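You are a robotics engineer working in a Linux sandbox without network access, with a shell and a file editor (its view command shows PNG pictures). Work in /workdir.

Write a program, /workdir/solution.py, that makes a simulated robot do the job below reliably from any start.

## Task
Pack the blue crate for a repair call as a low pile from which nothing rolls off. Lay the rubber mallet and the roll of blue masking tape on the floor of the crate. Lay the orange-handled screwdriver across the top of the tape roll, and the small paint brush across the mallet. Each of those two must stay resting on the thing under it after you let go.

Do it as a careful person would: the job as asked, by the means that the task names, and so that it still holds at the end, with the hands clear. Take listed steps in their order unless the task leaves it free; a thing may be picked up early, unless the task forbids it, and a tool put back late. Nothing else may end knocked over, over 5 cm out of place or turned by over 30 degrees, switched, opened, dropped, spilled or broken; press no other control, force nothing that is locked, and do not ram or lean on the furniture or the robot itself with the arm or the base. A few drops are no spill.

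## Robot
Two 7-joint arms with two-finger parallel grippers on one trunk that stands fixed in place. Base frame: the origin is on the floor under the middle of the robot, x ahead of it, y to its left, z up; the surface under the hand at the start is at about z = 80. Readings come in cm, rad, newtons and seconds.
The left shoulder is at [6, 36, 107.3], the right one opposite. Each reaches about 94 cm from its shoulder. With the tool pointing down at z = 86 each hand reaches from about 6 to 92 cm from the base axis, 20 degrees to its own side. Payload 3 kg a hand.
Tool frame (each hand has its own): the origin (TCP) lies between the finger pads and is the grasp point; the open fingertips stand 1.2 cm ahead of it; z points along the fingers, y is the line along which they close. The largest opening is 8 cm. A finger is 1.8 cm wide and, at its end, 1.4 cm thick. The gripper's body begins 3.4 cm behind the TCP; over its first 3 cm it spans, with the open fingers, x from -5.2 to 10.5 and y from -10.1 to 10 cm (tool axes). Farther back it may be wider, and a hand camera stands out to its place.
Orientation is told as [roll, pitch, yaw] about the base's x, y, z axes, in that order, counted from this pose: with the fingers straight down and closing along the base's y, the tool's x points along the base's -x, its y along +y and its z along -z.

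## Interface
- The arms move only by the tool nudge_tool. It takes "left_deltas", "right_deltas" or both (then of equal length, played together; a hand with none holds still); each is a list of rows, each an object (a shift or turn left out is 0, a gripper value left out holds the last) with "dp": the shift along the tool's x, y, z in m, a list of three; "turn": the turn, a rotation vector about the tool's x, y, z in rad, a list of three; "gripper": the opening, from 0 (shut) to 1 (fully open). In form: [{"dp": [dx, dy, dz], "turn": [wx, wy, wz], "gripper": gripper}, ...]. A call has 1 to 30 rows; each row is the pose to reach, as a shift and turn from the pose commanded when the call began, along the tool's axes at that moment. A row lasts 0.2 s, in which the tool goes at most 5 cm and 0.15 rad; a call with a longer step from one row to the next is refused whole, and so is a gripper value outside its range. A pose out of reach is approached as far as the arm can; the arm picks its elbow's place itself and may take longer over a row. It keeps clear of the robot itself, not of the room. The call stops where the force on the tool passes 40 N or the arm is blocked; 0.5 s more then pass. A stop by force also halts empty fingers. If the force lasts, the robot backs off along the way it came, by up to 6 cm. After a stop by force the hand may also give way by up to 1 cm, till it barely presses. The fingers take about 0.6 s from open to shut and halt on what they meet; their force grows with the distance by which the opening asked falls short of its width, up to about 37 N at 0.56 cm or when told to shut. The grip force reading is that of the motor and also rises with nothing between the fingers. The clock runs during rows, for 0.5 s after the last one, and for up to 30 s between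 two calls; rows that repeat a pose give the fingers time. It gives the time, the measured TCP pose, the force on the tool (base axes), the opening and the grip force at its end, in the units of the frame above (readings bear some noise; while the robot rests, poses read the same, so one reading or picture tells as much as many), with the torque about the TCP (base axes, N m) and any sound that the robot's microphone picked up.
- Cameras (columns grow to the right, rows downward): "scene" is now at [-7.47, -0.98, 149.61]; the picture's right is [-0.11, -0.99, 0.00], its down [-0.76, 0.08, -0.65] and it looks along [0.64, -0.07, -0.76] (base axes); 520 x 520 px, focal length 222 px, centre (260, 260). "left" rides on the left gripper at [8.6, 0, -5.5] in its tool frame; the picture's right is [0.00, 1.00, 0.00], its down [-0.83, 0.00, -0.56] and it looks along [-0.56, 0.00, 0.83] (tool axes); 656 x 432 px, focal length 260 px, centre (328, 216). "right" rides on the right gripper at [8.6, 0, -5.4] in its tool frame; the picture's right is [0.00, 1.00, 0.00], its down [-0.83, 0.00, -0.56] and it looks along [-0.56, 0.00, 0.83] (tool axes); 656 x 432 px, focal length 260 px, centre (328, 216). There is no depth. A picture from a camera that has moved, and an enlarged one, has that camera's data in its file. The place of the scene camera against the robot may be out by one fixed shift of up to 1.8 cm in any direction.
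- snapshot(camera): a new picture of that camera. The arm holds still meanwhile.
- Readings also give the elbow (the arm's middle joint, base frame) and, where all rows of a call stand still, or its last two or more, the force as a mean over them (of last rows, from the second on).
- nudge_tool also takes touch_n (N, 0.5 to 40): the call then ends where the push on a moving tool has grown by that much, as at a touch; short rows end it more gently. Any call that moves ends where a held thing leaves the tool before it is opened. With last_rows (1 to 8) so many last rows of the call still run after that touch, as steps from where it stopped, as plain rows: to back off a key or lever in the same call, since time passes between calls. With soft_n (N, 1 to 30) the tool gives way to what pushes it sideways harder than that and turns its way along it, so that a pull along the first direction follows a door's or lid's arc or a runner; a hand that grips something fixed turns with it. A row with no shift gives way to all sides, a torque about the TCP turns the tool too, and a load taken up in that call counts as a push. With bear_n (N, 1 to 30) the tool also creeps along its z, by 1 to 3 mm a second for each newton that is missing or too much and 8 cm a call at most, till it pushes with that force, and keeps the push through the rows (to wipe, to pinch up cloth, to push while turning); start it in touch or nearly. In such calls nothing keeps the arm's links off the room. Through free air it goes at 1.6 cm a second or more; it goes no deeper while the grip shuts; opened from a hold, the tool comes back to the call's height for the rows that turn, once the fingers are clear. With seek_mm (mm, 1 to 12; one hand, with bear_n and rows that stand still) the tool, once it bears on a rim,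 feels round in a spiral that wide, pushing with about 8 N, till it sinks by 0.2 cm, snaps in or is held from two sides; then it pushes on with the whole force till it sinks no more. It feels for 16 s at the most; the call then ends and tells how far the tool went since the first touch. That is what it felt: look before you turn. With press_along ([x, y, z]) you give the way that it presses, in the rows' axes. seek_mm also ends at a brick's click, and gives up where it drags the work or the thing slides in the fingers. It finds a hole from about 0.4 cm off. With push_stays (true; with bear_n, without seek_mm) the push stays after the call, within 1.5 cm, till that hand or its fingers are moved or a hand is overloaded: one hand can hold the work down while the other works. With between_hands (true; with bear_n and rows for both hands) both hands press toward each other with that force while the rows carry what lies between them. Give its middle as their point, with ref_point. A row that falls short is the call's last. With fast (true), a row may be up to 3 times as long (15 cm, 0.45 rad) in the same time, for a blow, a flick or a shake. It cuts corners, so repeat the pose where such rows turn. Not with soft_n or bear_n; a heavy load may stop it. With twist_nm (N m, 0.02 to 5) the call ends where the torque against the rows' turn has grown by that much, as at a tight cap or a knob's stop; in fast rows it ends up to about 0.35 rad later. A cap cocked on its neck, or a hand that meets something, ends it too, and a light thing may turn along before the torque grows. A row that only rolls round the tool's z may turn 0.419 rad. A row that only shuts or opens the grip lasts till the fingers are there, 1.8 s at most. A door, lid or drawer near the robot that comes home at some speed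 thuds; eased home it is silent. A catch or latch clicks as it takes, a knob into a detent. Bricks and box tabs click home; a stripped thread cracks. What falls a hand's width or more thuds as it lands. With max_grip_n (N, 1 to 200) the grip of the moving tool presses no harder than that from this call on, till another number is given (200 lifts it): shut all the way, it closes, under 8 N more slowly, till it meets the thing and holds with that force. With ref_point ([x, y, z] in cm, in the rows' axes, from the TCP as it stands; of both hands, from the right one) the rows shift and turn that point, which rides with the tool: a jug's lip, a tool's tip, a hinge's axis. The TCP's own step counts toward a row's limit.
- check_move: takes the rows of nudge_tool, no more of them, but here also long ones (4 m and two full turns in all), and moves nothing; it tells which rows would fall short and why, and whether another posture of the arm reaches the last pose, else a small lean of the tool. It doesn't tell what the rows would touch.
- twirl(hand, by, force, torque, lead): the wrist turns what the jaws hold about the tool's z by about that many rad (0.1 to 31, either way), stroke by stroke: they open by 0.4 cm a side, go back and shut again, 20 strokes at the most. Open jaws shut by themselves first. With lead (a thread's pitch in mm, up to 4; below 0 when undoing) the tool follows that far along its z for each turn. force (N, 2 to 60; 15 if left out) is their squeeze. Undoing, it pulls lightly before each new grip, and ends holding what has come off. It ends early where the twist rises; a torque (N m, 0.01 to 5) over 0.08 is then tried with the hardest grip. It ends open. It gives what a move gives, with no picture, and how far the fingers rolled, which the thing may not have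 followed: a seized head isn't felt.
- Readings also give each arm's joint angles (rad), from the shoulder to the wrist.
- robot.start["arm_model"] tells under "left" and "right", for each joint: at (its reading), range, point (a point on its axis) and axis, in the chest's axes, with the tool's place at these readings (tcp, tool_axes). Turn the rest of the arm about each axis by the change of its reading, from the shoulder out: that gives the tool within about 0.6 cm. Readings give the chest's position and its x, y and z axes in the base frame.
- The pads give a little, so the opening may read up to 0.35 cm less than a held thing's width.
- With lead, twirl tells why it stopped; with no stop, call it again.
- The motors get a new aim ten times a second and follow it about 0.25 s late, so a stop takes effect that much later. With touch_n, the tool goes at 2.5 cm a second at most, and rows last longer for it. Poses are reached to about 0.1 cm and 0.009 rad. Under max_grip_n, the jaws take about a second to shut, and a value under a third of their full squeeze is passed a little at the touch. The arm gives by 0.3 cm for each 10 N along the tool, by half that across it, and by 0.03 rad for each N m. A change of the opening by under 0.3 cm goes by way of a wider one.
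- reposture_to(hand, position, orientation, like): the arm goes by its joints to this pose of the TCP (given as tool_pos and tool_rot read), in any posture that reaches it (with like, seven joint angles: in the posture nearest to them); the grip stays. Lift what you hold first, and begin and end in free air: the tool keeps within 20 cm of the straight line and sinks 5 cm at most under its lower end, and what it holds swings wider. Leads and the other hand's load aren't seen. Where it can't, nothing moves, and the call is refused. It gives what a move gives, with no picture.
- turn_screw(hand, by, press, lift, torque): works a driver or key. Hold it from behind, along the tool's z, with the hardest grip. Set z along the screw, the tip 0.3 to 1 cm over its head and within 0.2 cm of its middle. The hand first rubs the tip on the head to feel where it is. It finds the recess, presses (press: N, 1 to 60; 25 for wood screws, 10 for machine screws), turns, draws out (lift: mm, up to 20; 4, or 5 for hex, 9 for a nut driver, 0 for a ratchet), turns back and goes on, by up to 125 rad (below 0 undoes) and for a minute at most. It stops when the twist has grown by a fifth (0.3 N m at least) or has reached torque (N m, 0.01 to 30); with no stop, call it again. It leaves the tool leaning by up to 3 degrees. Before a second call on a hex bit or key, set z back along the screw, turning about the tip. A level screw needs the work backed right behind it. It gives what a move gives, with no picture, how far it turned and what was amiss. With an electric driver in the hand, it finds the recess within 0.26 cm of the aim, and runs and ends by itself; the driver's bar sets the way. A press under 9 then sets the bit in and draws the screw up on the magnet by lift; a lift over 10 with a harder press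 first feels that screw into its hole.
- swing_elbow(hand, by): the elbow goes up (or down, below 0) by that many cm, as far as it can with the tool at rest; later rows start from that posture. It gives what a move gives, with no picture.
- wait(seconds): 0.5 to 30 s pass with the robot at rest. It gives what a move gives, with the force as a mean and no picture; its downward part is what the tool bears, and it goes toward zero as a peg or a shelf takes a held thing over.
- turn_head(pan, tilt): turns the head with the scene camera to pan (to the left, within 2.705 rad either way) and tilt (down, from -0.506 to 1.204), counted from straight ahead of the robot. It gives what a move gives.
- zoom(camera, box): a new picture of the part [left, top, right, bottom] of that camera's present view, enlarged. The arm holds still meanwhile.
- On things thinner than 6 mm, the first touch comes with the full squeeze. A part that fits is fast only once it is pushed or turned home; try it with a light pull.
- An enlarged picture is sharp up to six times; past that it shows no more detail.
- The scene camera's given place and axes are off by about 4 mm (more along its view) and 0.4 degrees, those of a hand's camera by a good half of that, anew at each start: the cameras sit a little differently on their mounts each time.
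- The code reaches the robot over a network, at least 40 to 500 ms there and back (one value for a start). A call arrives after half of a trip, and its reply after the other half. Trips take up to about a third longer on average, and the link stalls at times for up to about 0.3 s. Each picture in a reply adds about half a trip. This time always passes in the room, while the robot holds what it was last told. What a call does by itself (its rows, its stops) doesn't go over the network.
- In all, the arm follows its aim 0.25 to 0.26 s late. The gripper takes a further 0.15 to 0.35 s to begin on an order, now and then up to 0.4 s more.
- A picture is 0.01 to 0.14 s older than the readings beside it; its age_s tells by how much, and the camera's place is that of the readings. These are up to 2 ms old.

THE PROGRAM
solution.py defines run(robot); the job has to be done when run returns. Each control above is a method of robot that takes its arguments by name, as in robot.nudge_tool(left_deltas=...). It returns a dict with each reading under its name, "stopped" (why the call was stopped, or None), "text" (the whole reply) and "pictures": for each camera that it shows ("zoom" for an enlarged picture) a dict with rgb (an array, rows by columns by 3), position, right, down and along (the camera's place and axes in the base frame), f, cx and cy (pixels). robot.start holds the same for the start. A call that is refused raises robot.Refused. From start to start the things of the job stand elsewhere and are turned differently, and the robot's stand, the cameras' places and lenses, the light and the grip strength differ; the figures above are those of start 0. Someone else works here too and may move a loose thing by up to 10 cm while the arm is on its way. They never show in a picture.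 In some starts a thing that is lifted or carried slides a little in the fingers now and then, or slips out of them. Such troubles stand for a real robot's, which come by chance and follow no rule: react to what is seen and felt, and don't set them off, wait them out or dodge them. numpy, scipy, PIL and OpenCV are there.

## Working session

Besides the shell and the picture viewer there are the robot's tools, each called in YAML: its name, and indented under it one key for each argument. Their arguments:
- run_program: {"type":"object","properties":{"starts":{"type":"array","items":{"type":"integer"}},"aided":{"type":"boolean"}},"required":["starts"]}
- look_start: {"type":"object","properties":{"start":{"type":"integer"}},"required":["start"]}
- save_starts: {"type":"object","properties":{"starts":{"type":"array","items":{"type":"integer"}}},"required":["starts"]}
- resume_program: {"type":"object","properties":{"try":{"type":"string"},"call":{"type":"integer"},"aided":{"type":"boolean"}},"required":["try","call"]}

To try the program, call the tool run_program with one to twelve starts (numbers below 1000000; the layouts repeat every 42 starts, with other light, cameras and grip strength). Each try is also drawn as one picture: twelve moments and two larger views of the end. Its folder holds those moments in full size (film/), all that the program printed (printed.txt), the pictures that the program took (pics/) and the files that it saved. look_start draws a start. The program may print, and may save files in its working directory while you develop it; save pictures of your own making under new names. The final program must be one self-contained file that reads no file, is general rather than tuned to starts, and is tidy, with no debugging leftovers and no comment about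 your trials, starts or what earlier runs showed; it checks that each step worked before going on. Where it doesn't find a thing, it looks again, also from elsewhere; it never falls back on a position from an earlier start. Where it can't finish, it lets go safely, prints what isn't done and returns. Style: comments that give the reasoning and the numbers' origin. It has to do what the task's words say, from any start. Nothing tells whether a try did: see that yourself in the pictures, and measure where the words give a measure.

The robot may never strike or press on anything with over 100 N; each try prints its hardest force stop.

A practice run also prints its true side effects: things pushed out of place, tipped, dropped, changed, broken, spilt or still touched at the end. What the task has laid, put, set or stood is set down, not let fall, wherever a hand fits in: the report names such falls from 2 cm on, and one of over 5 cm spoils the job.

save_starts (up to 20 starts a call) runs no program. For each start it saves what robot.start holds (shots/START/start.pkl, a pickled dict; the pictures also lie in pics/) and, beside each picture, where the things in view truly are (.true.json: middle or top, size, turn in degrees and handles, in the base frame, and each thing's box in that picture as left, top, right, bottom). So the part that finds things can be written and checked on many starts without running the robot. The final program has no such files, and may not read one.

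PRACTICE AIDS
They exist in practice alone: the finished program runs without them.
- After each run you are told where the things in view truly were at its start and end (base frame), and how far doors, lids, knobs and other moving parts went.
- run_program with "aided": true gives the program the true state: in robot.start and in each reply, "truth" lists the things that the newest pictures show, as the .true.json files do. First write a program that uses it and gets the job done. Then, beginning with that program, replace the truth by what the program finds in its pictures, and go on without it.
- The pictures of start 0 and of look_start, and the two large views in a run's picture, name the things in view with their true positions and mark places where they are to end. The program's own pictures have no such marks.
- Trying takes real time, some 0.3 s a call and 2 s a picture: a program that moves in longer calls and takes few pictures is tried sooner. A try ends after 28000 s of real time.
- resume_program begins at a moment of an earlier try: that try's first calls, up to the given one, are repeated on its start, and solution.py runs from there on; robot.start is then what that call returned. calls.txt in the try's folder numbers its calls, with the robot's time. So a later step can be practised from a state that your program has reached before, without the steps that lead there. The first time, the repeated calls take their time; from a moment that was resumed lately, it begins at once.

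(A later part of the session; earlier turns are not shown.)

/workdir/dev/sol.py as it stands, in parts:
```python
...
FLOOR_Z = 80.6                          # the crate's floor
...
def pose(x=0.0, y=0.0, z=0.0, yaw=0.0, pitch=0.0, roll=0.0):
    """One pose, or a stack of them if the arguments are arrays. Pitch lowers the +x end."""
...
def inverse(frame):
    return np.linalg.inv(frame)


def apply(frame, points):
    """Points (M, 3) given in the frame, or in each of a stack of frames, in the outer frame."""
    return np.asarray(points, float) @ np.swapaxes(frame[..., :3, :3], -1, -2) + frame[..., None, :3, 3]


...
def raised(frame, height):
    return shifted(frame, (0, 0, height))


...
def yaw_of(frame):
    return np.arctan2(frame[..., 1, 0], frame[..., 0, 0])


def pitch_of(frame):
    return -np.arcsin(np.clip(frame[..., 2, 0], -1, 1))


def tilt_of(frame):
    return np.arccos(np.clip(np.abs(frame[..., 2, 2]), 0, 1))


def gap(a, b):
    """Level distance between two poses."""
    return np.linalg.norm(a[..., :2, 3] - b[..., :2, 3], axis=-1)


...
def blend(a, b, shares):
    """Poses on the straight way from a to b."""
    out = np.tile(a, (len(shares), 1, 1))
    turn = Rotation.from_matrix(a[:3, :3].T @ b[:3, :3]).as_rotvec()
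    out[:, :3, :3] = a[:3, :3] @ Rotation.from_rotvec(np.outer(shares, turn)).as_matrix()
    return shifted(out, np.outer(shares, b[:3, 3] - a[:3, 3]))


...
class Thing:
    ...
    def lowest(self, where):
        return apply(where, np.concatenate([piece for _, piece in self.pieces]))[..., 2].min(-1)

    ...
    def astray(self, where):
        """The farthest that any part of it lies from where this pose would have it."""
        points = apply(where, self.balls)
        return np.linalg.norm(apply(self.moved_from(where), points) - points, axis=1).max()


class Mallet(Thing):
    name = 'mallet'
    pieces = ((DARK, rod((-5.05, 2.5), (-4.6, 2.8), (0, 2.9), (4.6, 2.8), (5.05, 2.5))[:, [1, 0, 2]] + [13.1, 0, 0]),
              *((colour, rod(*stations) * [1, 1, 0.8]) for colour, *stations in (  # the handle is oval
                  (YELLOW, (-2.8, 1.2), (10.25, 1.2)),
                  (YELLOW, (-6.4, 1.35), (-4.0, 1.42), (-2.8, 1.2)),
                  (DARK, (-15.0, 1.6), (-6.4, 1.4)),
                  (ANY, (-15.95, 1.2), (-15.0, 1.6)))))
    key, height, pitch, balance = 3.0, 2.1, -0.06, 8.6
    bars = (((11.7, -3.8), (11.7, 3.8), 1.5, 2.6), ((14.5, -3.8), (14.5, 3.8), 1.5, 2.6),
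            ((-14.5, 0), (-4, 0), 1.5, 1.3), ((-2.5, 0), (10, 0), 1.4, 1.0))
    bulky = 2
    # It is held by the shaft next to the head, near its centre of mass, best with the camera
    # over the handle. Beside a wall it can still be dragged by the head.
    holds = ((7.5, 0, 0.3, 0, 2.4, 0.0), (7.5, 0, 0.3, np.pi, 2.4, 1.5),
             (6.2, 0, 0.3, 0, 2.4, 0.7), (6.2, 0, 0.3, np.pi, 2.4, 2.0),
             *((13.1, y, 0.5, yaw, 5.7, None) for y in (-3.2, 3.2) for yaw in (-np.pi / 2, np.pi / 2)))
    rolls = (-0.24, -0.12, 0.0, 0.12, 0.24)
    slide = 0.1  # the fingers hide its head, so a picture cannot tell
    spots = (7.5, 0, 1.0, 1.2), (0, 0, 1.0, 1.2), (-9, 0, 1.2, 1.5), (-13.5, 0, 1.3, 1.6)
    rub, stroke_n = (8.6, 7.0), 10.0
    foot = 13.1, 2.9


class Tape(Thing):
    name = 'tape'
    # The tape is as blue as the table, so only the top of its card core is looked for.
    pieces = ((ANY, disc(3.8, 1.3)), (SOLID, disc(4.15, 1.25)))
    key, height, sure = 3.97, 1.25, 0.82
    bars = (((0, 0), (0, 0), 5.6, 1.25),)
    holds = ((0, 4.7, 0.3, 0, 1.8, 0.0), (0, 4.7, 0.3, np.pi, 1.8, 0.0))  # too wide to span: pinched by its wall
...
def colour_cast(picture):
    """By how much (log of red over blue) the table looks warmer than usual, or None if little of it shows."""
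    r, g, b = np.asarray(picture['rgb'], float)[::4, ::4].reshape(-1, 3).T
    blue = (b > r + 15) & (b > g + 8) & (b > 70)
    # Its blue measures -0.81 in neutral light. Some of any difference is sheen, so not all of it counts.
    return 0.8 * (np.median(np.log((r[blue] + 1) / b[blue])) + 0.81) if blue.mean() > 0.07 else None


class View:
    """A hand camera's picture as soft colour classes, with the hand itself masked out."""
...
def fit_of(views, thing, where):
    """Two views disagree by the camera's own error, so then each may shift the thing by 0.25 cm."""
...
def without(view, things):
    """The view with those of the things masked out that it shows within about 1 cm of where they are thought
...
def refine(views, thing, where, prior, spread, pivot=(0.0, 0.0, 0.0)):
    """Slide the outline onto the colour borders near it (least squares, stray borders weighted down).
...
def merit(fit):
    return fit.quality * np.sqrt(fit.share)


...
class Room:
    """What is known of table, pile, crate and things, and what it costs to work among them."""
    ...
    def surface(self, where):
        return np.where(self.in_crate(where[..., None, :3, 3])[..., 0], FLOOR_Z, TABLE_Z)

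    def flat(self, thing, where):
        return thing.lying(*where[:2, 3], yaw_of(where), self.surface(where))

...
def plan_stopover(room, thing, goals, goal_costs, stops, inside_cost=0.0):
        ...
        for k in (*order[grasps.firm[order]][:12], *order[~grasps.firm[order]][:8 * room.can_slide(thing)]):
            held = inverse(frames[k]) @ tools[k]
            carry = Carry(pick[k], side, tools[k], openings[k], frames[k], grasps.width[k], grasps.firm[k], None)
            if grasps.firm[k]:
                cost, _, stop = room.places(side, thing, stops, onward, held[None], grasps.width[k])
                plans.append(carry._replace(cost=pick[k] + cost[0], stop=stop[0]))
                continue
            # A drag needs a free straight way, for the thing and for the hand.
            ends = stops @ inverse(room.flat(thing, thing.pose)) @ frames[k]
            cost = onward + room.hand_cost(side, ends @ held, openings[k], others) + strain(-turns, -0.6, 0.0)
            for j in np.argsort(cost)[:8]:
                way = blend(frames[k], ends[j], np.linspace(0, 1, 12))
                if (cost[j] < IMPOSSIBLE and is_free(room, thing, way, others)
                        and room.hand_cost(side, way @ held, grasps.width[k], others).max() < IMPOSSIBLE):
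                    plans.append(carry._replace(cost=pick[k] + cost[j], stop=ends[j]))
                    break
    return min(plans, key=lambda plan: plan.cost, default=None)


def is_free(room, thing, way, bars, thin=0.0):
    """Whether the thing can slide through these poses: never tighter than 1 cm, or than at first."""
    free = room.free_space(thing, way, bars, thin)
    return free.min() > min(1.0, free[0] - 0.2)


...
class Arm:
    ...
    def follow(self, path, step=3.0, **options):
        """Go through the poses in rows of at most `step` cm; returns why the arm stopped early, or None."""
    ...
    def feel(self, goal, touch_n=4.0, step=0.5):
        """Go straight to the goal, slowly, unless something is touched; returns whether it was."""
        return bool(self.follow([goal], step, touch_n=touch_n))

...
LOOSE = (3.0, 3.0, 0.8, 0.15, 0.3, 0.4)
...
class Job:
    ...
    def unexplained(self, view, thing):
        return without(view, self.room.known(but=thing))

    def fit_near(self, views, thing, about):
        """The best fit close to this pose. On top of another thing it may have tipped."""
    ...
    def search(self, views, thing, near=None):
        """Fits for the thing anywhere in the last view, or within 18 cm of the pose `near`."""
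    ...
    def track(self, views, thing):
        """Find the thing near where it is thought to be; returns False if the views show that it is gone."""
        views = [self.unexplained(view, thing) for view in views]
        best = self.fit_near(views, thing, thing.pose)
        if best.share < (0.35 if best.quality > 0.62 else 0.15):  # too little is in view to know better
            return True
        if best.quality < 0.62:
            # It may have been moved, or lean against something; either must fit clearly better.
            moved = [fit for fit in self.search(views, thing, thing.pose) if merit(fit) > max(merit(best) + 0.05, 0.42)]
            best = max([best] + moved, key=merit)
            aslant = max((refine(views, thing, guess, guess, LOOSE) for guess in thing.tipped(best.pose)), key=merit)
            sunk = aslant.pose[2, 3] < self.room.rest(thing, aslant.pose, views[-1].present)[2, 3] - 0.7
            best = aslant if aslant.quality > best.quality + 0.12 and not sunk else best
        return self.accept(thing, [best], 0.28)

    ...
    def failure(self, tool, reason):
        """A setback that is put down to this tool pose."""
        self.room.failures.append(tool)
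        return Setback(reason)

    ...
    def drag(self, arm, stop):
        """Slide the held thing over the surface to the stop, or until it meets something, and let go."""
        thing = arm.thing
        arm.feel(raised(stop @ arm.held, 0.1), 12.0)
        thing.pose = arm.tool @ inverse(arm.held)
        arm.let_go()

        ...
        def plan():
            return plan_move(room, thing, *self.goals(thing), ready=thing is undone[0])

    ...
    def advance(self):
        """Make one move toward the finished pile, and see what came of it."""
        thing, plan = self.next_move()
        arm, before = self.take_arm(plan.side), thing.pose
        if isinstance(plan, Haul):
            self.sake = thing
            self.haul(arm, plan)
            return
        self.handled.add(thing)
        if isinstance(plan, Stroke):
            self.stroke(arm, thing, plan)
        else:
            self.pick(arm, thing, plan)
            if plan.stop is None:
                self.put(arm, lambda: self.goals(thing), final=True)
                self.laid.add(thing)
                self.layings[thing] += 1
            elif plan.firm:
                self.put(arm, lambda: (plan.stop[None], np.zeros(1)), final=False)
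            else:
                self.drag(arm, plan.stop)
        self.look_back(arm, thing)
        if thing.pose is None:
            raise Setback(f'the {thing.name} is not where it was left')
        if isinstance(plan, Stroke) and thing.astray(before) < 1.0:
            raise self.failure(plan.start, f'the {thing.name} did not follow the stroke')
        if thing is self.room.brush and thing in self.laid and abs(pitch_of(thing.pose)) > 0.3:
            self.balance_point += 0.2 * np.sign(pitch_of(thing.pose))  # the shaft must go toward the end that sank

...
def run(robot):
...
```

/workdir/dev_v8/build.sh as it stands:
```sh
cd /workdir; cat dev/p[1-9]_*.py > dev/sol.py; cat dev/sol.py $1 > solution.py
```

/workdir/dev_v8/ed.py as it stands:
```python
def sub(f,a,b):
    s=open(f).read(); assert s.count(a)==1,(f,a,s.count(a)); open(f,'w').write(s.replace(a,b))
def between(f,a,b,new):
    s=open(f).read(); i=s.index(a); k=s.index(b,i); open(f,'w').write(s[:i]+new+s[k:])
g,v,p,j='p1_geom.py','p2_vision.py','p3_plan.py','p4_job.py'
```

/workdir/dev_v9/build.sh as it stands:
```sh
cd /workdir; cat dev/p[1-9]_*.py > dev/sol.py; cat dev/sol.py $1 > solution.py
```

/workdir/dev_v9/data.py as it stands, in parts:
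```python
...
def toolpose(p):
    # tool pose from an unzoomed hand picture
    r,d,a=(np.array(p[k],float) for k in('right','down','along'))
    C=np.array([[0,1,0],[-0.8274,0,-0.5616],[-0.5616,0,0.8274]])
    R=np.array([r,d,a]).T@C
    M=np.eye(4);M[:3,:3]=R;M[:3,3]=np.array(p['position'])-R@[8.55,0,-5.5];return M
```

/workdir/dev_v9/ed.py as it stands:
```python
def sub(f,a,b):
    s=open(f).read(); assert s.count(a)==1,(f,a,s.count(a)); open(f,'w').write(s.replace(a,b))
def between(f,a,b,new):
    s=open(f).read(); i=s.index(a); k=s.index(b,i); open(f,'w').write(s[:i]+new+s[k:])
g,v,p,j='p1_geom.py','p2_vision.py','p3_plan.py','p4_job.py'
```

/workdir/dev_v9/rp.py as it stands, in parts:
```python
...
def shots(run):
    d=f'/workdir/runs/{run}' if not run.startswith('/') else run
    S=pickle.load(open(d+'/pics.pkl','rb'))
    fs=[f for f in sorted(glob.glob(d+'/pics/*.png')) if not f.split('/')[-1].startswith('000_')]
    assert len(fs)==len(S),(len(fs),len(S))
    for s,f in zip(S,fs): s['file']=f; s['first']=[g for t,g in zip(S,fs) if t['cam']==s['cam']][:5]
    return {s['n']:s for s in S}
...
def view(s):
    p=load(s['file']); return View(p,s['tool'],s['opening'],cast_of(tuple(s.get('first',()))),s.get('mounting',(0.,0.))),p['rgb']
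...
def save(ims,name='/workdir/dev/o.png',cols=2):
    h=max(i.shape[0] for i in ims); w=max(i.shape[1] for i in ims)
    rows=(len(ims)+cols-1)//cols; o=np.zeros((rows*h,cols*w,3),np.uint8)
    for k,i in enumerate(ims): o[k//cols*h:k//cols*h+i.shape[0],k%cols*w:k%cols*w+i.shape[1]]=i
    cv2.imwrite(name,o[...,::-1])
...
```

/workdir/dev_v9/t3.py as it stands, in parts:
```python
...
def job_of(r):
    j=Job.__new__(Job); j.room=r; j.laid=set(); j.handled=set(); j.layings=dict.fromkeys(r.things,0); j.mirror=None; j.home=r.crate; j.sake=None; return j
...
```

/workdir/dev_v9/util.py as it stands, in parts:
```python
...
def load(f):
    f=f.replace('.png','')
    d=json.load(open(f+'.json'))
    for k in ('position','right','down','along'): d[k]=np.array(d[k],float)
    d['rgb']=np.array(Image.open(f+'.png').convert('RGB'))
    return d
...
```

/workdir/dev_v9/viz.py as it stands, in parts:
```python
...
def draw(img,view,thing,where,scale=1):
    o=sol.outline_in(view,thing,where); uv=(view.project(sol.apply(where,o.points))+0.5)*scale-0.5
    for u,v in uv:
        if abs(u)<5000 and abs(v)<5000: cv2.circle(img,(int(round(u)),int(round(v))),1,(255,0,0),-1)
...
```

```bash
cd /workdir/dev; echo; cat drop.py; echo ----; cat t27.py; echo ----; cat t3.py; cat ../runs/035_start109/pics/071_left.json
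```

```text
# ===== DEV: forced drops during a carry =====
_D=dict(n={},rng=None)
_go=Job.go
DROPS=globals().get('DROPS',{'mallet':1,'tape':1,'screwdriver':1,'brush':1})
def _g(j,arm,path):
    t=arm.thing
    if _D['rng'] is None: _D['rng']=np.random.default_rng(int(abs(arm.tool[0,3])*1000)+globals().get('SEED',0))
    if t is not None and _D['n'].get(t.name,0)<DROPS.get(t.name,0) and j.room.in_crate(path[-1][None,:3,3])[0] and not j.room.in_crate(arm.tool[None,:3,3])[0]:
        path=np.array(path)
        fine=np.concatenate([blend(a,b,[0,.5]) for a,b in zip(path[:-1],path[1:])]+[path[-1:]])
        com=apply(fine@inverse(arm.held),[(t.balance,0,0)])[:,0]
        uv=np.abs(apply(inverse(j.room.crate),com)[:,:2]); d=(RIM_INNER+.5-uv).min(1)
        want=_D['rng'].uniform(*{'mallet':(-9,12),'tape':(-4.5,2)}.get(t.name,(-4,14)))
        k=int(np.argmin(np.abs(d-want)+10*(com[:,2]<95)))
        _D['n'][t.name]=_D['n'].get(t.name,0)+1
        arm.follow(list(fine[:k+1]),4.0)
        L('FORCED DROP',t.name,f'inside by {d[k]:.1f}',_p(arm.tool@inverse(arm.held)))
        arm.grip(8.0); arm.grip(0.0); j.check_hold(arm)
    return _go(j,arm,path)
Job.go=_g
----
# picture + class image: RUN n...
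from rp import *
S=shots(sys.argv[1]); r=Room(); ims=[]
COL=np.array([(0,0,160),(0,0,0),(230,220,200),(255,255,0),(255,100,0)],float)
for n in sys.argv[2:]:
    s=S[int(n)]; v,rgb=view(s)
    a=over(s,[(t,s['est'][t.name] if s['thing']!=t.name else s['tool']@inverse(s['held'])) for t in r.things],scale=1)
    c=v.classes; w=np.stack([c[BACK],c[DARK],c[PALE]*(1-c[YELLOW]-c[ORANGE]).clip(0),c[YELLOW],c[ORANGE]],-1); b=(w@COL/w.sum(-1,keepdims=True).clip(.01)).clip(0,255).astype(np.uint8)
    cv2.putText(a,n,(5,20),0,0.7,(255,255,0),2); ims+=[a,b]
save(ims,cols=2)
----
from data import *
from sol import *
import time,sys
TB={0:(47,-55.5,38,100,-42),2:(47,-45.5,47.5,100,-31.5),6:(52,-55.5,38,105,-42),11:(47,-50.5,43,100,-36.5),14:(52,-50.5,43,105,-36.5)}
for k,j in((10,6),(12,6),(17,14),(18,14)):TB[k]=TB[j]
def room_of(k):
    T=truth(k); r=Room(); r.near,r.right,r.left,r.pile_front,r.pile_end=TB.get(k,TB[0])
    r.crate=pose(*T['crate']['centre'][:2],FLOOR_Z,np.radians(T['crate']['yaw']))
    for t in r.things: t.pose=t.lying(*T[t.name]['centre'][:2],np.radians(T[t.name]['yaw']))
    return r
def job_of(r):
    j=Job.__new__(Job); j.room=r; j.laid=set(); j.handled=set(); j.layings=dict.fromkeys(r.things,0); j.mirror=None; j.home=r.crate; j.sake=None; return j
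def simulate(r,j=None,most=16):
    j=j or job_of(r)
    if j.mirror is None: j.mirror=best_mirror(r)
    line=str(j.mirror); log=[]; last=None
    for it in range(most):
        if j.done(): return True,line,log
        try: t,p=j.next_move()
        except Setback as e: return False,line+f' NONE {e}',log
        if t is not last: line+=' | '+t.name[:3]
        last=t; log.append((t,t.pose,p)); S='LR'[p.side<0]
        if not isinstance(p,Haul): j.laid.discard(t)
        if isinstance(p,Haul):
            j.sake=t; r.move_crate(shifted(r.crate,p.shift)); line+=f' haul{S}({p.cost:.0f},{p.shift[0]:.0f},{p.shift[1]:.0f})'
        elif isinstance(p,Stroke):
            d=(p.end[:3,3]-p.start[:3,3])*[1,1,0]; line+=f" stroke{S}({p.cost:.0f},{np.degrees(tilt_of(p.start)):.0f}d,z{p.start[2,3]:.1f},{d[0]:.0f},{d[1]:.0f})"; t.pose=p.result
        elif p.stop is not None:
            line+=f" {'lift' if p.firm else 'drag'}{S}({p.cost:.0f},{np.degrees(tilt_of(p.tool)):.0f}d{'*' if p.opening==8 else ''}->{p.stop[0,3]:.0f},{p.stop[1,3]:.0f},{np.degrees(yaw_of(p.stop)):.0f})"; t.pose=t.lying(*p.stop[:2,3],yaw_of(p.stop),r.surface(p.stop))
        else:
            line+=f" {S}({p.cost:.0f},{np.degrees(tilt_of(p.tool)):.0f}d{'*' if p.opening==8 else ''})"
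            g=r.places(p.side,t,*j.goals(t),(inverse(p.gripped)@p.tool)[None],p.width)
            if g[0][0]>=IMPOSSIBLE: line+='!'
            t.pose=g[2][0]; j.laid.add(t); j.layings[t]+=1
    return False,line+' STUCK',log
def one(k):
    t0=time.time(); ok,line,_=simulate(room_of(k)); return f'{k} {line} {time.time()-t0:.1f}'
if __name__=='__main__':
    from multiprocessing import Pool
    for l in Pool(4).imap(one,[int(a) for a in sys.argv[1:]] or range(20)): print(l,flush=True)
{"position": [55.03, 21.87, 91.37], "right": [0.9751, 0.1849, -0.1225], "down": [0.2087, -0.5777, 0.7892], "along": [0.0752, -0.7951, -0.6019], "f": 260.5, "cx": 328.0, "cy": 216.0, "age_s": 0.033}
```

```bash
cd /workdir/runs; grep -h " see mallet True" 03[2-4]_start*/log.txt | sed 's/.* q\([0-9.]*\)\/\([0-9.]*\) n\([0-9]*\).*/\1 \2 \3/' | awk '$3==1{print $1}' | sort -n | awk '{a[NR]=$1} END{for(i=1;i<=20;i++) printf "%s ", a[int(NR*i/40)+1]; print NR}'; grep -H " see mallet True" 0[2-3]*_start*/log.txt | grep -E " r-?(1[5-9]|[2-9][0-9])\.[0-9]\)" | cut -c1-170 | head -40
```

```text
0.68 0.70 0.71 0.72 0.75 0.76 0.76 0.76 0.77 0.77 0.78 0.78 0.79 0.79 0.80 0.80 0.81 0.81 0.82 0.82 199
029_start45/log.txt:[51 132s]  see mallet True q0.55/1.00 n66 (71.37,14.17,87.36 y16.9 p15.8 r-15.6) 
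036_start109/log.txt:[29 184s]  see mallet True q0.83/0.57 n1 (70.15,9.26,82.42 y-179.3 p-14.0 r61.5) ERR s0.38 l1.90 y-9.3 tz83.3 tilt115
036_start109/log.txt:[37 202s]  see mallet True q0.87/0.45 n1 (69.99,9.46,82.12 y-179.3 p-15.0 r60.2) ERR s0.51 l1.68 y-9.3 tz83.3 tilt115
036_start109/log.txt:[48 228s]  see mallet True q0.87/1.00 n1 (69.50,23.63,83.12 y-169.1 p-7.7 r82.2) ERR s-0.00 l-0.83 y3.9 tz83.5 tilt90
036_start109/log.txt:[52 242s]  see mallet True q0.90/0.78 n1 (69.38,23.72,83.01 y-169.1 p-8.5 r81.3) ERR s0.11 l-0.94 y3.9 tz83.5 tilt90
036_start109/log.txt:[55 248s]  see mallet True q0.89/0.58 n1 (69.15,23.73,82.67 y-168.8 p-10.8 r79.1) ERR s0.33 l-0.98 y4.2 tz83.5 tilt90
036_start109/log.txt:[68 277s]  see mallet True q0.86/1.00 n1 (70.01,20.23,83.34 y-175.5 p-7.4 r82.6) ERR s-0.02 l-0.83 y3.5 tz83.5 tilt89
036_start109/log.txt:[72 289s]  see mallet True q0.90/0.68 n1 (69.83,20.26,83.01 y-175.6 p-8.6 r81.4) ERR s0.16 l-0.86 y3.4 tz83.5 tilt89
036_start109/log.txt:[75 295s]  see mallet True q0.92/0.51 n1 (69.79,20.26,83.01 y-175.6 p-9.2 r80.8) ERR s0.20 l-0.87 y3.4 tz83.5 tilt89
036_start109/log.txt:[87 320s]  see mallet True q0.85/1.00 n1 (69.64,19.99,83.27 y-176.4 p-7.6 r82.2) ERR s-0.04 l-0.79 y3.6 tz83.5 tilt87
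036_start109/log.txt:[91 333s]  see mallet True q0.91/0.66 n1 (69.49,20.03,83.01 y-176.5 p-8.6 r81.4) ERR s0.11 l-0.83 y3.5 tz83.5 tilt87
036_start109/log.txt:[94 338s]  see mallet True q0.92/0.51 n1 (69.52,20.05,83.11 y-176.4 p-8.7 r81.3) ERR s0.08 l-0.85 y3.6 tz83.5 tilt87
036_start109/log.txt:[107 366s]  see mallet True q0.77/1.00 n1 (69.88,19.95,83.51 y-176.0 p-7.3 r82.7) ERR s-0.08 l-0.85 y4.0 tz83.5 tilt88
036_start109/log.txt:[111 378s]  see mallet True q0.90/0.68 n1 (69.69,20.00,83.02 y-176.1 p-8.7 r81.3) ERR s0.11 l-0.90 y3.9 tz83.5 tilt88
036_start109/log.txt:[114 384s]  see mallet True q0.92/0.50 n1 (69.72,19.98,83.08 y-176.1 p-8.8 r81.2) ERR s0.08 l-0.88 y3.9 tz83.5 tilt88
036_start109/log.txt:[126 410s]  see mallet True q0.83/1.00 n1 (69.86,19.94,83.38 y-175.9 p-7.5 r82.5) ERR s-0.06 l-0.84 y4.1 tz83.5 tilt88
036_start109/log.txt:[132 424s]  see mallet True q0.79/0.48 n1 (69.79,19.92,83.47 y-176.2 p-7.7 r82.3) ERR s0.01 l-0.82 y3.8 tz83.5 tilt88
036_start109/log.txt:[143 446s]  see mallet True q0.87/1.00 n1 (69.85,20.02,83.30 y-175.9 p-7.5 r82.3) ERR s-0.05 l-0.82 y4.1 tz83.5 tilt87
036_start109/log.txt:[147 459s]  see mallet True q0.88/0.66 n1 (69.66,20.07,83.03 y-176.1 p-8.7 r81.3) ERR s0.14 l-0.87 y3.9 tz83.5 tilt87
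036_start109/log.txt:[150 465s]  see mallet True q0.91/0.52 n1 (69.61,20.06,82.98 y-176.0 p-9.4 r80.6) ERR s0.19 l-0.86 y4.0 tz83.5 tilt87
036_start109/log.txt:[163 494s]  see mallet True q0.81/1.00 n1 (69.85,19.95,83.54 y-176.0 p-7.2 r82.5) ERR s-0.05 l-0.85 y4.0 tz83.5 tilt87
```

```bash
cd /workdir/dev; cat rp.py data.py; cat viz.py | head -30
```

```text
# replay helpers: pictures of a run with their logged state
import pickle,glob,numpy as np,cv2,sys
sys.path.insert(0,'/workdir/dev')
from util import load
from sol import *
import viz
def shots(run):
    d=f'/workdir/runs/{run}' if not run.startswith('/') else run
    S=pickle.load(open(d+'/pics.pkl','rb'))
    fs=[f for f in sorted(glob.glob(d+'/pics/*.png')) if not f.split('/')[-1].startswith('000_')]
    assert len(fs)==len(S),(len(fs),len(S))
    for s,f in zip(S,fs): s['file']=f; s['first']=[g for t,g in zip(S,fs) if t['cam']==s['cam']][:5]
    return {s['n']:s for s in S}
import functools
@functools.lru_cache(None)
def cast_of(fs): return np.mean([c for c in (colour_cast(load(f)) for f in fs) if c] or [0])
def view(s):
    p=load(s['file']); return View(p,s['tool'],s['opening'],cast_of(tuple(s.get('first',()))),s.get('mounting',(0.,0.))),p['rgb']
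def over(s,items,scale=2,box=None,crate=None):
    v,rgb=view(s); im=cv2.resize(rgb,None,fx=scale,fy=scale,interpolation=cv2.INTER_CUBIC)
    for t,p in items:
        if p is not None: viz.draw(im,v,t,p,scale)
    if box: im=im[box[1]*scale:box[3]*scale,box[0]*scale:box[2]*scale]
    return im
def save(ims,name='/workdir/dev/o.png',cols=2):
    h=max(i.shape[0] for i in ims); w=max(i.shape[1] for i in ims)
    rows=(len(ims)+cols-1)//cols; o=np.zeros((rows*h,cols*w,3),np.uint8)
    for k,i in enumerate(ims): o[k//cols*h:k//cols*h+i.shape[0],k%cols*w:k%cols*w+i.shape[1]]=i
    cv2.imwrite(name,o[...,::-1])
def tp(thing,t,z=None,pitch=None):
    P=thing.lying(*t['centre'][:2],np.radians(t['yaw']),FLOOR_Z if z is None else z)
    return P
import pickle,json,glob,numpy as np,sys
sys.path.insert(0,'/workdir/dev')
from util import load
NAMES={'rubber mallet':'mallet','masking tape':'tape','cross screwdriver':'screwdriver','paint brush':'brush','blue crate':'crate'}
def truth(k):
    T={}
    for f in glob.glob(f'/workdir/shots/{k}/pics/*.true.json'):
        for t in json.load(open(f))['things']:
            if t['name'] in NAMES:
                if 'centre' in t: T[NAMES[t['name']]]=t
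                elif 'top' in t: T.setdefault('crate',dict(centre=t['top'],yaw=t['yaw']))
    if k==7: T['crate']=dict(centre=[81.0,-15.8,87.5],yaw=82)
    return T
def pics(k):
    if k<10:
        fs=sorted(glob.glob(f'/workdir/runs/010_start{k}/pics/*.png'))[3:]
        return {n:load(f) for n,f in zip(('L','R','L2','C','R2'),fs)}
    return pickle.load(open(f'/workdir/runs/011_start{k}/data.pkl','rb'))['pics']
def toolpose(p):
    # tool pose from an unzoomed hand picture
    r,d,a=(np.array(p[k],float) for k in('right','down','along'))
    C=np.array([[0,1,0],[-0.8274,0,-0.5616],[-0.5616,0,0.8274]])
    R=np.array([r,d,a]).T@C
    M=np.eye(4);M[:3,:3]=R;M[:3,3]=np.array(p['position'])-R@[8.55,0,-5.5];return M
import numpy as np,cv2
import sol
def draw(img,view,thing,where,scale=1):
    o=sol.outline_in(view,thing,where); uv=(view.project(sol.apply(where,o.points))+0.5)*scale-0.5
    for u,v in uv:
        if abs(u)<5000 and abs(v)<5000: cv2.circle(img,(int(round(u)),int(round(v))),1,(255,0,0),-1)
def drawcrate(img,view,c):
    for e in(sol.RIM_OUTER,sol.RIM_INNER):
        P=[(x,s*e[1],14.4) for s in(-1,1) for x in np.arange(-e[0],e[0],1.)]+[(s*e[0],y,14.4) for s in(-1,1) for y in np.arange(-e[1],e[1],1.)]
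        for u,v in view.project(sol.apply(c,P)):
            if abs(u)<5000 and abs(v)<5000: cv2.circle(img,(int(round(u)),int(round(v))),1,(255,255,0),-1)
def top(room,tools=(),extra=(),S=4):
    im=np.full((130*S//1,90*S,3),255,np.uint8)
    f=lambda p:(int((p[0]-35)*S),int((60-p[1])*S))
    cv2.rectangle(im,f((room.near,room.left)),f((130,room.right)),(200,220,255),-1)
    cv2.rectangle(im,f((room.pile_front,room.left)),f((130,room.pile_end)),(120,120,120),-1)
    cv2.polylines(im,[np.array([f(p) for p in sol.apply(room.crate,[(20,15,0),(-20,15,0),(-20,-15,0),(20,-15,0)])])],True,(0,0,200),3)
    for t,p,c in [(t,t.pose,(200,100,0)) for t in room.things]+[(t,p,(0,160,0)) for t,p in extra]:
        for a,b,r,_ in sol.bars_at(t.bars,p): cv2.line(im,f(a),f(b),c,max(1,int(2*r*S)))
    for s in(1,-1):
        for R in(80,90): cv2.circle(im,f((6,36*s)),R*S,(180,180,180),1)
    for T in tools:
        for p in sol.apply(T,np.r_[sol.HAND[:,:3],sol.finger_points(4.0)]): cv2.circle(im,f(p),1,(255,0,0),-1)
    return im
```

```bash
cd /workdir/dev; python - <<'E'
from ed import *
sub(g,"""    slide = 0.1  # the fingers hide its head, so a picture cannot tell
""","""    tips, same = np.linspace(-1.5, 1.5, 9), pose(roll=(0.0, np.pi))
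    slide = 0.1  # the fingers hide its head, so a picture cannot tell
""")
sub(g,"""    foot = 13.1, 2.9

""","""    foot = 13.1, 2.9

    def tipped(self, where):
        \"\"\"The end of its handle stays down as its head rolls up, at the most onto its face.\"\"\"
        rise = np.maximum(2.9, 5.05 * np.abs(np.sin(self.tips)) + 2.5 * np.cos(self.tips))  # of the head's middle
        poses = pose(*apply(where, [(-15.0, 0, 0)])[0], yaw_of(where), (1.25 - rise) / 28.1, self.tips) @ pose(15.0)
        return np.r_[where[None], poses]

""")
sub(j,"""            # It may have been moved, or lean against something; either must fit clearly better.
""","""            # It may have been moved, or lean against something; either must fit clearly better.
""")
between(j,"""        if best.quality < 0.62:
            # It may have been moved""","""            aslant = max(""","""        if best.quality < 0.62:  # it may have been moved
            moved = [fit for fit in self.search(views, thing, thing.pose) if merit(fit) > max(merit(best) + 0.05, 0.42)]
            best = max([best] + moved, key=merit)
        # Or it may lean on something. The mallet's long handle fits fairly well even then.
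        if best.quality < (0.8 if thing is self.room.mallet and thing in self.handled else 0.62):
""")
sub(p,"""            ends = stops @ inverse(room.flat(thing, thing.pose)) @ frames[k]
""","""            ends = stops if rolled_up(thing, frames[k]) else stops @ inverse(room.flat(thing, thing.pose)) @ frames[k]
""")
sub(p,"""                way = blend(frames[k], ends[j], np.linspace(0, 1, 12))
""","""                way = drag_way(thing, frames[k], ends[j])
""")
sub(p,"""def is_free(room""",'''def rolled_up(thing, where):
    return isinstance(thing, Mallet) and abs(where[2, 1]) > 0.3


def drag_way(thing, start, stop):
    """The poses through which a thing is dragged. A mallet whose head is rolled up is turned flat on
    the way, and for that lifted until the head's corners, 5.6 cm from its middle, clear the surface."""
    way = blend(start, stop, np.linspace(0, 1, 12))
    if rolled_up(thing, start):
        way[1:-1, 2, 3] += np.linspace(0.8, 1.5, 10)
    return way


def is_free(room''')
sub(j,"""        arm.feel(raised(stop @ arm.held, 0.1), 12.0)
""","""        way = drag_way(thing, arm.tool @ inverse(arm.held), stop)
        arm.follow(list(raised(way[1:] @ arm.held, 0.1)), 0.5, touch_n=12.0)
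""")
sub(j,"""        if isinstance(plan, Stroke) and thing.astray(before) < 1.0:
            raise self.failure(plan.start, f'the {thing.name} did not follow the stroke')
""","""        if thing not in self.laid and thing.astray(before) < 1.0 and tilt_of(thing.pose) > tilt_of(before) - 0.2:
            raise self.failure(plan.start if isinstance(plan, Stroke) else plan.tool, f'the {thing.name} has not moved')
""")
E
bash build.sh dev/hook.py
cat > t39.py <<'E'
# tracking a rolled mallet on the pictures of 035_start109
from rp import *
from data import toolpose
import time
from t3 import job_of
d='/workdir/runs/035_start109/pics/'
r=Room(); r.near,r.right,r.left,r.pile_front,r.pile_end=47,-55.5,38,100,-42
r.crate=pose(68.1,-15,FLOOR_Z,np.radians(92)); J=job_of(r); m=r.mallet; J.handled={m}
def P(p): return f"({p[0,3]:.1f},{p[1,3]:.1f},{p[2,3]:.1f} y{np.degrees(yaw_of(p)):.0f} p{np.degrees(pitch_of(p)):.0f} r{np.degrees(np.arctan2(p[2,1],p[2,2])):.0f})"
ims=[]
for f in sys.argv[1:]:
    p=load(glob.glob(d+f+'_*.png')[0]); T=toolpose(p); v=View(p,T,8.0,colour_cast(p) or 0)
    m.pose=None; fits=J.search([v],m)
    if not fits: print(f,'none'); continue
    b=max(fits,key=merit); m.pose=b.pose; t0=time.time(); ok=J.track([v],m); q=fit_of([v],m,m.pose)
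    print(f,f'search q{b.quality:.2f}',P(b.pose),'track',ok,f'q{q.quality:.2f}/{q.share:.2f}',P(m.pose),f'{time.time()-t0:.1f}s')
    im=p['rgb'].copy(); viz.draw(im,v,m,m.pose); cv2.putText(im,f,(5,20),0,0.7,(255,255,0),2); ims.append(im)
save(ims,cols=3)
E
OMP_NUM_THREADS=1 PYTHONPATH=.:$PYTHONPATH python t39.py 056 062 067 077 094 111 126 129 134 147 151 157 176 180 184 2>&1 | tail -20
```

```text
Traceback (most recent call last):
  File "/workdir/dev/t39.py", line 13, in <module>
    m.pose=None; fits=J.search([v],m)
                      ~~~~~~~~^^^^^^^
  File "/workdir/dev/sol.py", line 1482, in search
    lift = room.rest(thing, fit.pose, view.present)[2, 3] - fit.pose[2, 3]
                                      ^^^^^^^^^^^^
AttributeError: 'View' object has no attribute 'present'
```

```bash
cd /workdir/dev; python - <<'E'
from ed import *
between(p,"def drag_way","def is_free",'''def drag_way(thing, start, stop):
    """The poses through which a thing is dragged. A mallet whose head is rolled up is turned flat on the
    way; the head's corner then swings 1.2 cm below the straight line, so it is lifted by a little more."""
    way = blend(start, stop, np.linspace(0, 1, 12))
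    way[1:-1, 2, 3] += 1.8 * rolled_up(thing, start)
    return way


''')
sub('t39.py',"v=View(p,T,8.0,colour_cast(p) or 0)","v=without(View(p,T,8.0,colour_cast(p) or 0),[])")
E
bash build.sh dev/hook.py
OMP_NUM_THREADS=1 PYTHONPATH=.:$PYTHONPATH python t39.py 056 062 067 077 094 111 126 129 134 147 151 157 176 180 184 2>&1 | tail -20
```

```text
056 search q0.35 (70.6,12.7,82.1 y-169 p-3 r0) track True q0.72/1.00 (70.3,12.3,82.7 y-168 p-8 r63) 1.3s
062 search q0.56 (71.0,10.8,82.2 y-160 p-2 r0) track True q0.86/1.00 (70.3,11.8,83.4 y-167 p-8 r63) 1.6s
067 search q0.60 (70.0,11.1,82.2 y-167 p-6 r1) track True q0.91/0.88 (70.1,11.9,83.3 y-167 p-9 r58) 1.8s
077 search q0.62 (70.4,11.2,82.2 y-164 p-2 r0) track True q0.92/0.86 (70.2,11.9,83.3 y-168 p-9 r61) 1.7s
094 search q0.51 (70.4,12.5,82.2 y-164 p-2 r-0) track True q0.91/0.77 (69.9,13.3,83.2 y-170 p-8 r86) 1.8s
111 search q0.04 (65.1,3.6,93.7 y-171 p53 r-4) track False q0.04/0.64 (65.1,3.6,93.7 y-171 p53 r-4) 2.0s
126 search q0.46 (69.1,12.6,82.2 y-165 p-7 r1) track True q0.86/0.51 (69.8,13.3,83.0 y-168 p-9 r84) 1.7s
129 search q0.43 (70.7,13.4,82.1 y-165 p-5 r0) track True q0.80/1.00 (69.9,13.5,83.3 y-166 p-8 r88) 1.3s
134 search q0.48 (70.4,13.9,82.2 y-166 p-5 r-0) track True q0.92/0.82 (69.7,13.5,83.1 y-166 p-9 r-91) 1.1s
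147 search q0.44 (70.4,19.7,82.1 y-159 p-5 r0) track True q0.88/0.85 (69.8,19.3,83.1 y-158 p-9 r-89) 1.1s
151 search q0.46 (70.5,19.4,82.1 y-158 p-6 r0) track True q0.86/1.00 (69.9,19.3,83.1 y-158 p-8 r91) 1.3s
157 search q0.48 (70.6,19.6,82.1 y-159 p-6 r0) track True q0.89/0.99 (70.0,19.1,82.9 y-159 p-8 r91) 1.1s
176 search q0.43 (66.7,20.3,82.1 y-160 p-5 r0) track True q0.91/1.00 (66.3,19.9,82.8 y-159 p-8 r91) 1.2s
180 search q0.49 (66.8,20.1,82.1 y-159 p-6 r-0) track True q0.90/0.99 (66.3,19.6,82.9 y-159 p-9 r90) 1.1s
184 search q0.45 (67.0,20.2,82.0 y-159 p-5 r-0) track True q0.91/0.86 (66.3,19.6,82.9 y-159 p-9 r-88) 1.2s
```

```bash
cd /workdir/dev; cat > t40.py <<'E'
# gain of the tipped fit over the flat fit for a flat mallet; false merits in find with/without tipped
from rp import *
from t3 import job_of
from multiprocessing import Pool
def P(p): return f"({p[0,3]:.1f},{p[1,3]:.1f},{p[2,3]:.1f} y{np.degrees(yaw_of(p)):.0f} p{np.degrees(pitch_of(p)):.0f} r{np.degrees(np.arctan2(p[2,1],p[2,2])):.0f})"
def one(run):
    try: S=shots(run)
    except Exception as e: return []
    out=[]
    for n,s in S.items():
        if s['crate'] is None or s['est']['mallet'] is None or s['thing']: continue
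        r=Room(); r.near,r.right,r.left,r.pile_front,r.pile_end=47,-55.5,48,100,-42; r.crate=s['crate']; J=job_of(r)
        for t in r.things: t.pose=s['est'][t.name]
        m=r.mallet; v=J.unexplained(view(s)[0],m)
        b=J.fit_near([v],m,m.pose)
        if b.share<0.35 or not 0.55<b.quality<0.8: continue
        a=max((refine([v],m,g,g,LOOSE) for g in m.tipped(b.pose)),key=merit)
        out.append((a.quality-b.quality,run[-11:],n,round(b.quality,2),round(b.share,2),P(b.pose),P(a.pose)))
    return out
R=sorted(glob.glob('/workdir/runs/03[234]_start*'))
o=sorted(sum(Pool(4).map(one,R),[]),reverse=True); print(len(o))
for x in o[:15]: print(x)
E
nproc; time OMP_NUM_THREADS=1 PYTHONPATH=.:$PYTHONPATH python t40.py 2>&1 | tail -20
```

```text
2
195
(np.float64(0.09916136471993353), '032_start65', 201, np.float64(0.73), np.float64(0.9), '(67.7,-3.0,82.6 y-111 p-2 r-0)', '(68.1,-3.2,81.6 y-112 p-3 r-5)')
(np.float64(0.09855120064159306), '032_start55', 201, np.float64(0.76), np.float64(0.89), '(67.0,-4.6,82.6 y-160 p1 r0)', '(67.0,-4.5,81.6 y-159 p-2 r-1)')
(np.float64(0.08816819253527486), '032_start65', 205, np.float64(0.73), np.float64(0.91), '(67.7,-3.0,82.6 y-111 p-2 r-0)', '(68.0,-3.2,81.9 y-112 p-4 r-10)')
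(np.float64(0.08530794403680786), '032_start65', 173, np.float64(0.74), np.float64(1.0), '(67.7,-3.0,82.6 y-111 p-2 r-0)', '(68.0,-3.2,81.9 y-112 p-4 r-9)')
(np.float64(0.07772054294454322), '033_start68', 126, np.float64(0.79), np.float64(0.9), '(72.8,-5.7,82.7 y-119 p-1 r-0)', '(73.1,-5.8,81.9 y-119 p-2 r-3)')
(np.float64(0.07591209067135563), '032_start55', 205, np.float64(0.77), np.float64(0.89), '(66.9,-4.6,82.6 y-160 p0 r-0)', '(66.9,-4.4,81.6 y-160 p-2 r-1)')
(np.float64(0.07569893978110942), '033_start68', 130, np.float64(0.77), np.float64(0.91), '(72.8,-5.7,82.7 y-119 p-1 r-0)', '(73.0,-5.9,81.9 y-120 p-2 r-3)')
(np.float64(0.07468017428855078), '033_start71', 119, np.float64(0.75), np.float64(0.91), '(73.7,-10.5,82.6 y-24 p0 r-0)', '(73.9,-10.2,82.1 y-25 p-3 r-8)')
(np.float64(0.07404301242267763), '033_start67', 60, np.float64(0.77), np.float64(1.0), '(71.9,-14.3,82.6 y112 p-0 r0)', '(72.3,-14.1,81.7 y112 p-1 r-3)')
(np.float64(0.07161109485971151), '032_start62', 171, np.float64(0.76), np.float64(0.91), '(72.7,-10.6,82.6 y-110 p-1 r-0)', '(73.0,-10.7,81.8 y-110 p-2 r-3)')
(np.float64(0.06818242579722988), '032_start89', 137, np.float64(0.77), np.float64(0.9), '(60.6,-17.2,82.6 y-82 p1 r-0)', '(60.9,-17.1,82.1 y-84 p-4 r-13)')
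(np.float64(0.06654848899147947), '033_start69', 117, np.float64(0.77), np.float64(1.0), '(71.8,-8.7,82.7 y-102 p-2 r-0)', '(72.2,-8.7,82.1 y-102 p-2 r-4)')
(np.float64(0.0664700486766594), '032_start61', 149, np.float64(0.74), np.float64(0.9), '(73.0,-12.1,82.7 y-122 p-2 r-0)', '(73.2,-12.2,82.1 y-122 p-2 r-5)')
(np.float64(0.06620002966529015), '034_start90', 224, np.float64(0.77), np.float64(0.9), '(72.4,-12.8,82.7 y-102 p-1 r-0)', '(72.8,-12.9,82.1 y-103 p-4 r-8)')
(np.float64(0.06579425577881859), '034_start96', 169, np.float64(0.78), np.float64(0.89), '(72.2,-6.2,82.6 y-12 p0 r-0)', '(72.4,-5.8,81.8 y-13 p-1 r-4)')
real	1m6.967s
user	2m9.560s
sys	0m1.496s
```

```bash
cd /workdir/dev; cat > t41.py <<'E'
# false merits in find with/without tipped: all true things masked
from rp import *
from t3 import job_of
from multiprocessing import Pool
def P(p): return f"({p[0,3]:.1f},{p[1,3]:.1f},{p[2,3]:.1f} y{np.degrees(yaw_of(p)):.0f} p{np.degrees(pitch_of(p)):.0f} r{np.degrees(np.arctan2(p[2,1],p[2,2])):.0f})"
def one(run):
    try: S=shots(run)
    except Exception as e: return []
    out=[]
    c=[(n,s) for n,s in S.items() if s['crate'] is not None and all(p is not None for p in s['est'].values()) and not s['thing'] and s['tool'][2,3]>110]
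    for n,s in c[1::5][:3]:
        r=Room(); r.near,r.right,r.left,r.pile_front,r.pile_end=47,-55.5,48,100,-42; r.crate=s['crate']; J=job_of(r); J.handled=set(r.things)
        for t in r.things: t.pose=s['est'][t.name]
        v0=view(s)[0]
        for m in (r.mallet,r.tape,r.brush):
            v=J.unexplained(v0,m); found=[f for f in J.search([v],m) if gap(f.pose,m.pose)>(14 if m is r.mallet else 6)]
            ok=lambda F:[f for f in F if m.lowest(f.pose)>r.surface(f.pose)-0.6 and f.quality>0.45]
            a=ok([refine([v],m,f.pose,f.pose,LOOSE) for f in found if f.quality<0.6]+found)
            b=ok([refine([v],m,g,g,LOOSE) for f in found if f.quality<0.6 for g in m.tipped(f.pose)]+found)
            out.append((m.name,max(map(merit,a),default=0),max(map(merit,b),default=0)))
    return out
R=sorted(glob.glob('/workdir/runs/03[34]_start*'))
o=sum(Pool(2).map(one,R),[])
for n in('mallet','tape','brush'):
    x=np.array([a[1:] for a in o if a[0]==n]); print(n,len(x),'>.42:',(x>.42).sum(0),'>.62',(x>.62).sum(0),'max',x.max(0))
E
time OMP_NUM_THREADS=1 PYTHONPATH=.:$PYTHONPATH timeout 570 python t41.py 2>&1 | tail -20
```

```text
mallet 54 >.42: [0 0] >.62 [0 0] max [0.         0.18997104]
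tape 54 >.42: [36 40] >.62 [8 9] max [0.69748761 0.69748761]
brush 54 >.42: [4 5] >.62 [1 1] max [0.62359103 0.68999139]
real	1m51.004s
user	3m26.913s
sys	0m2.920s
```

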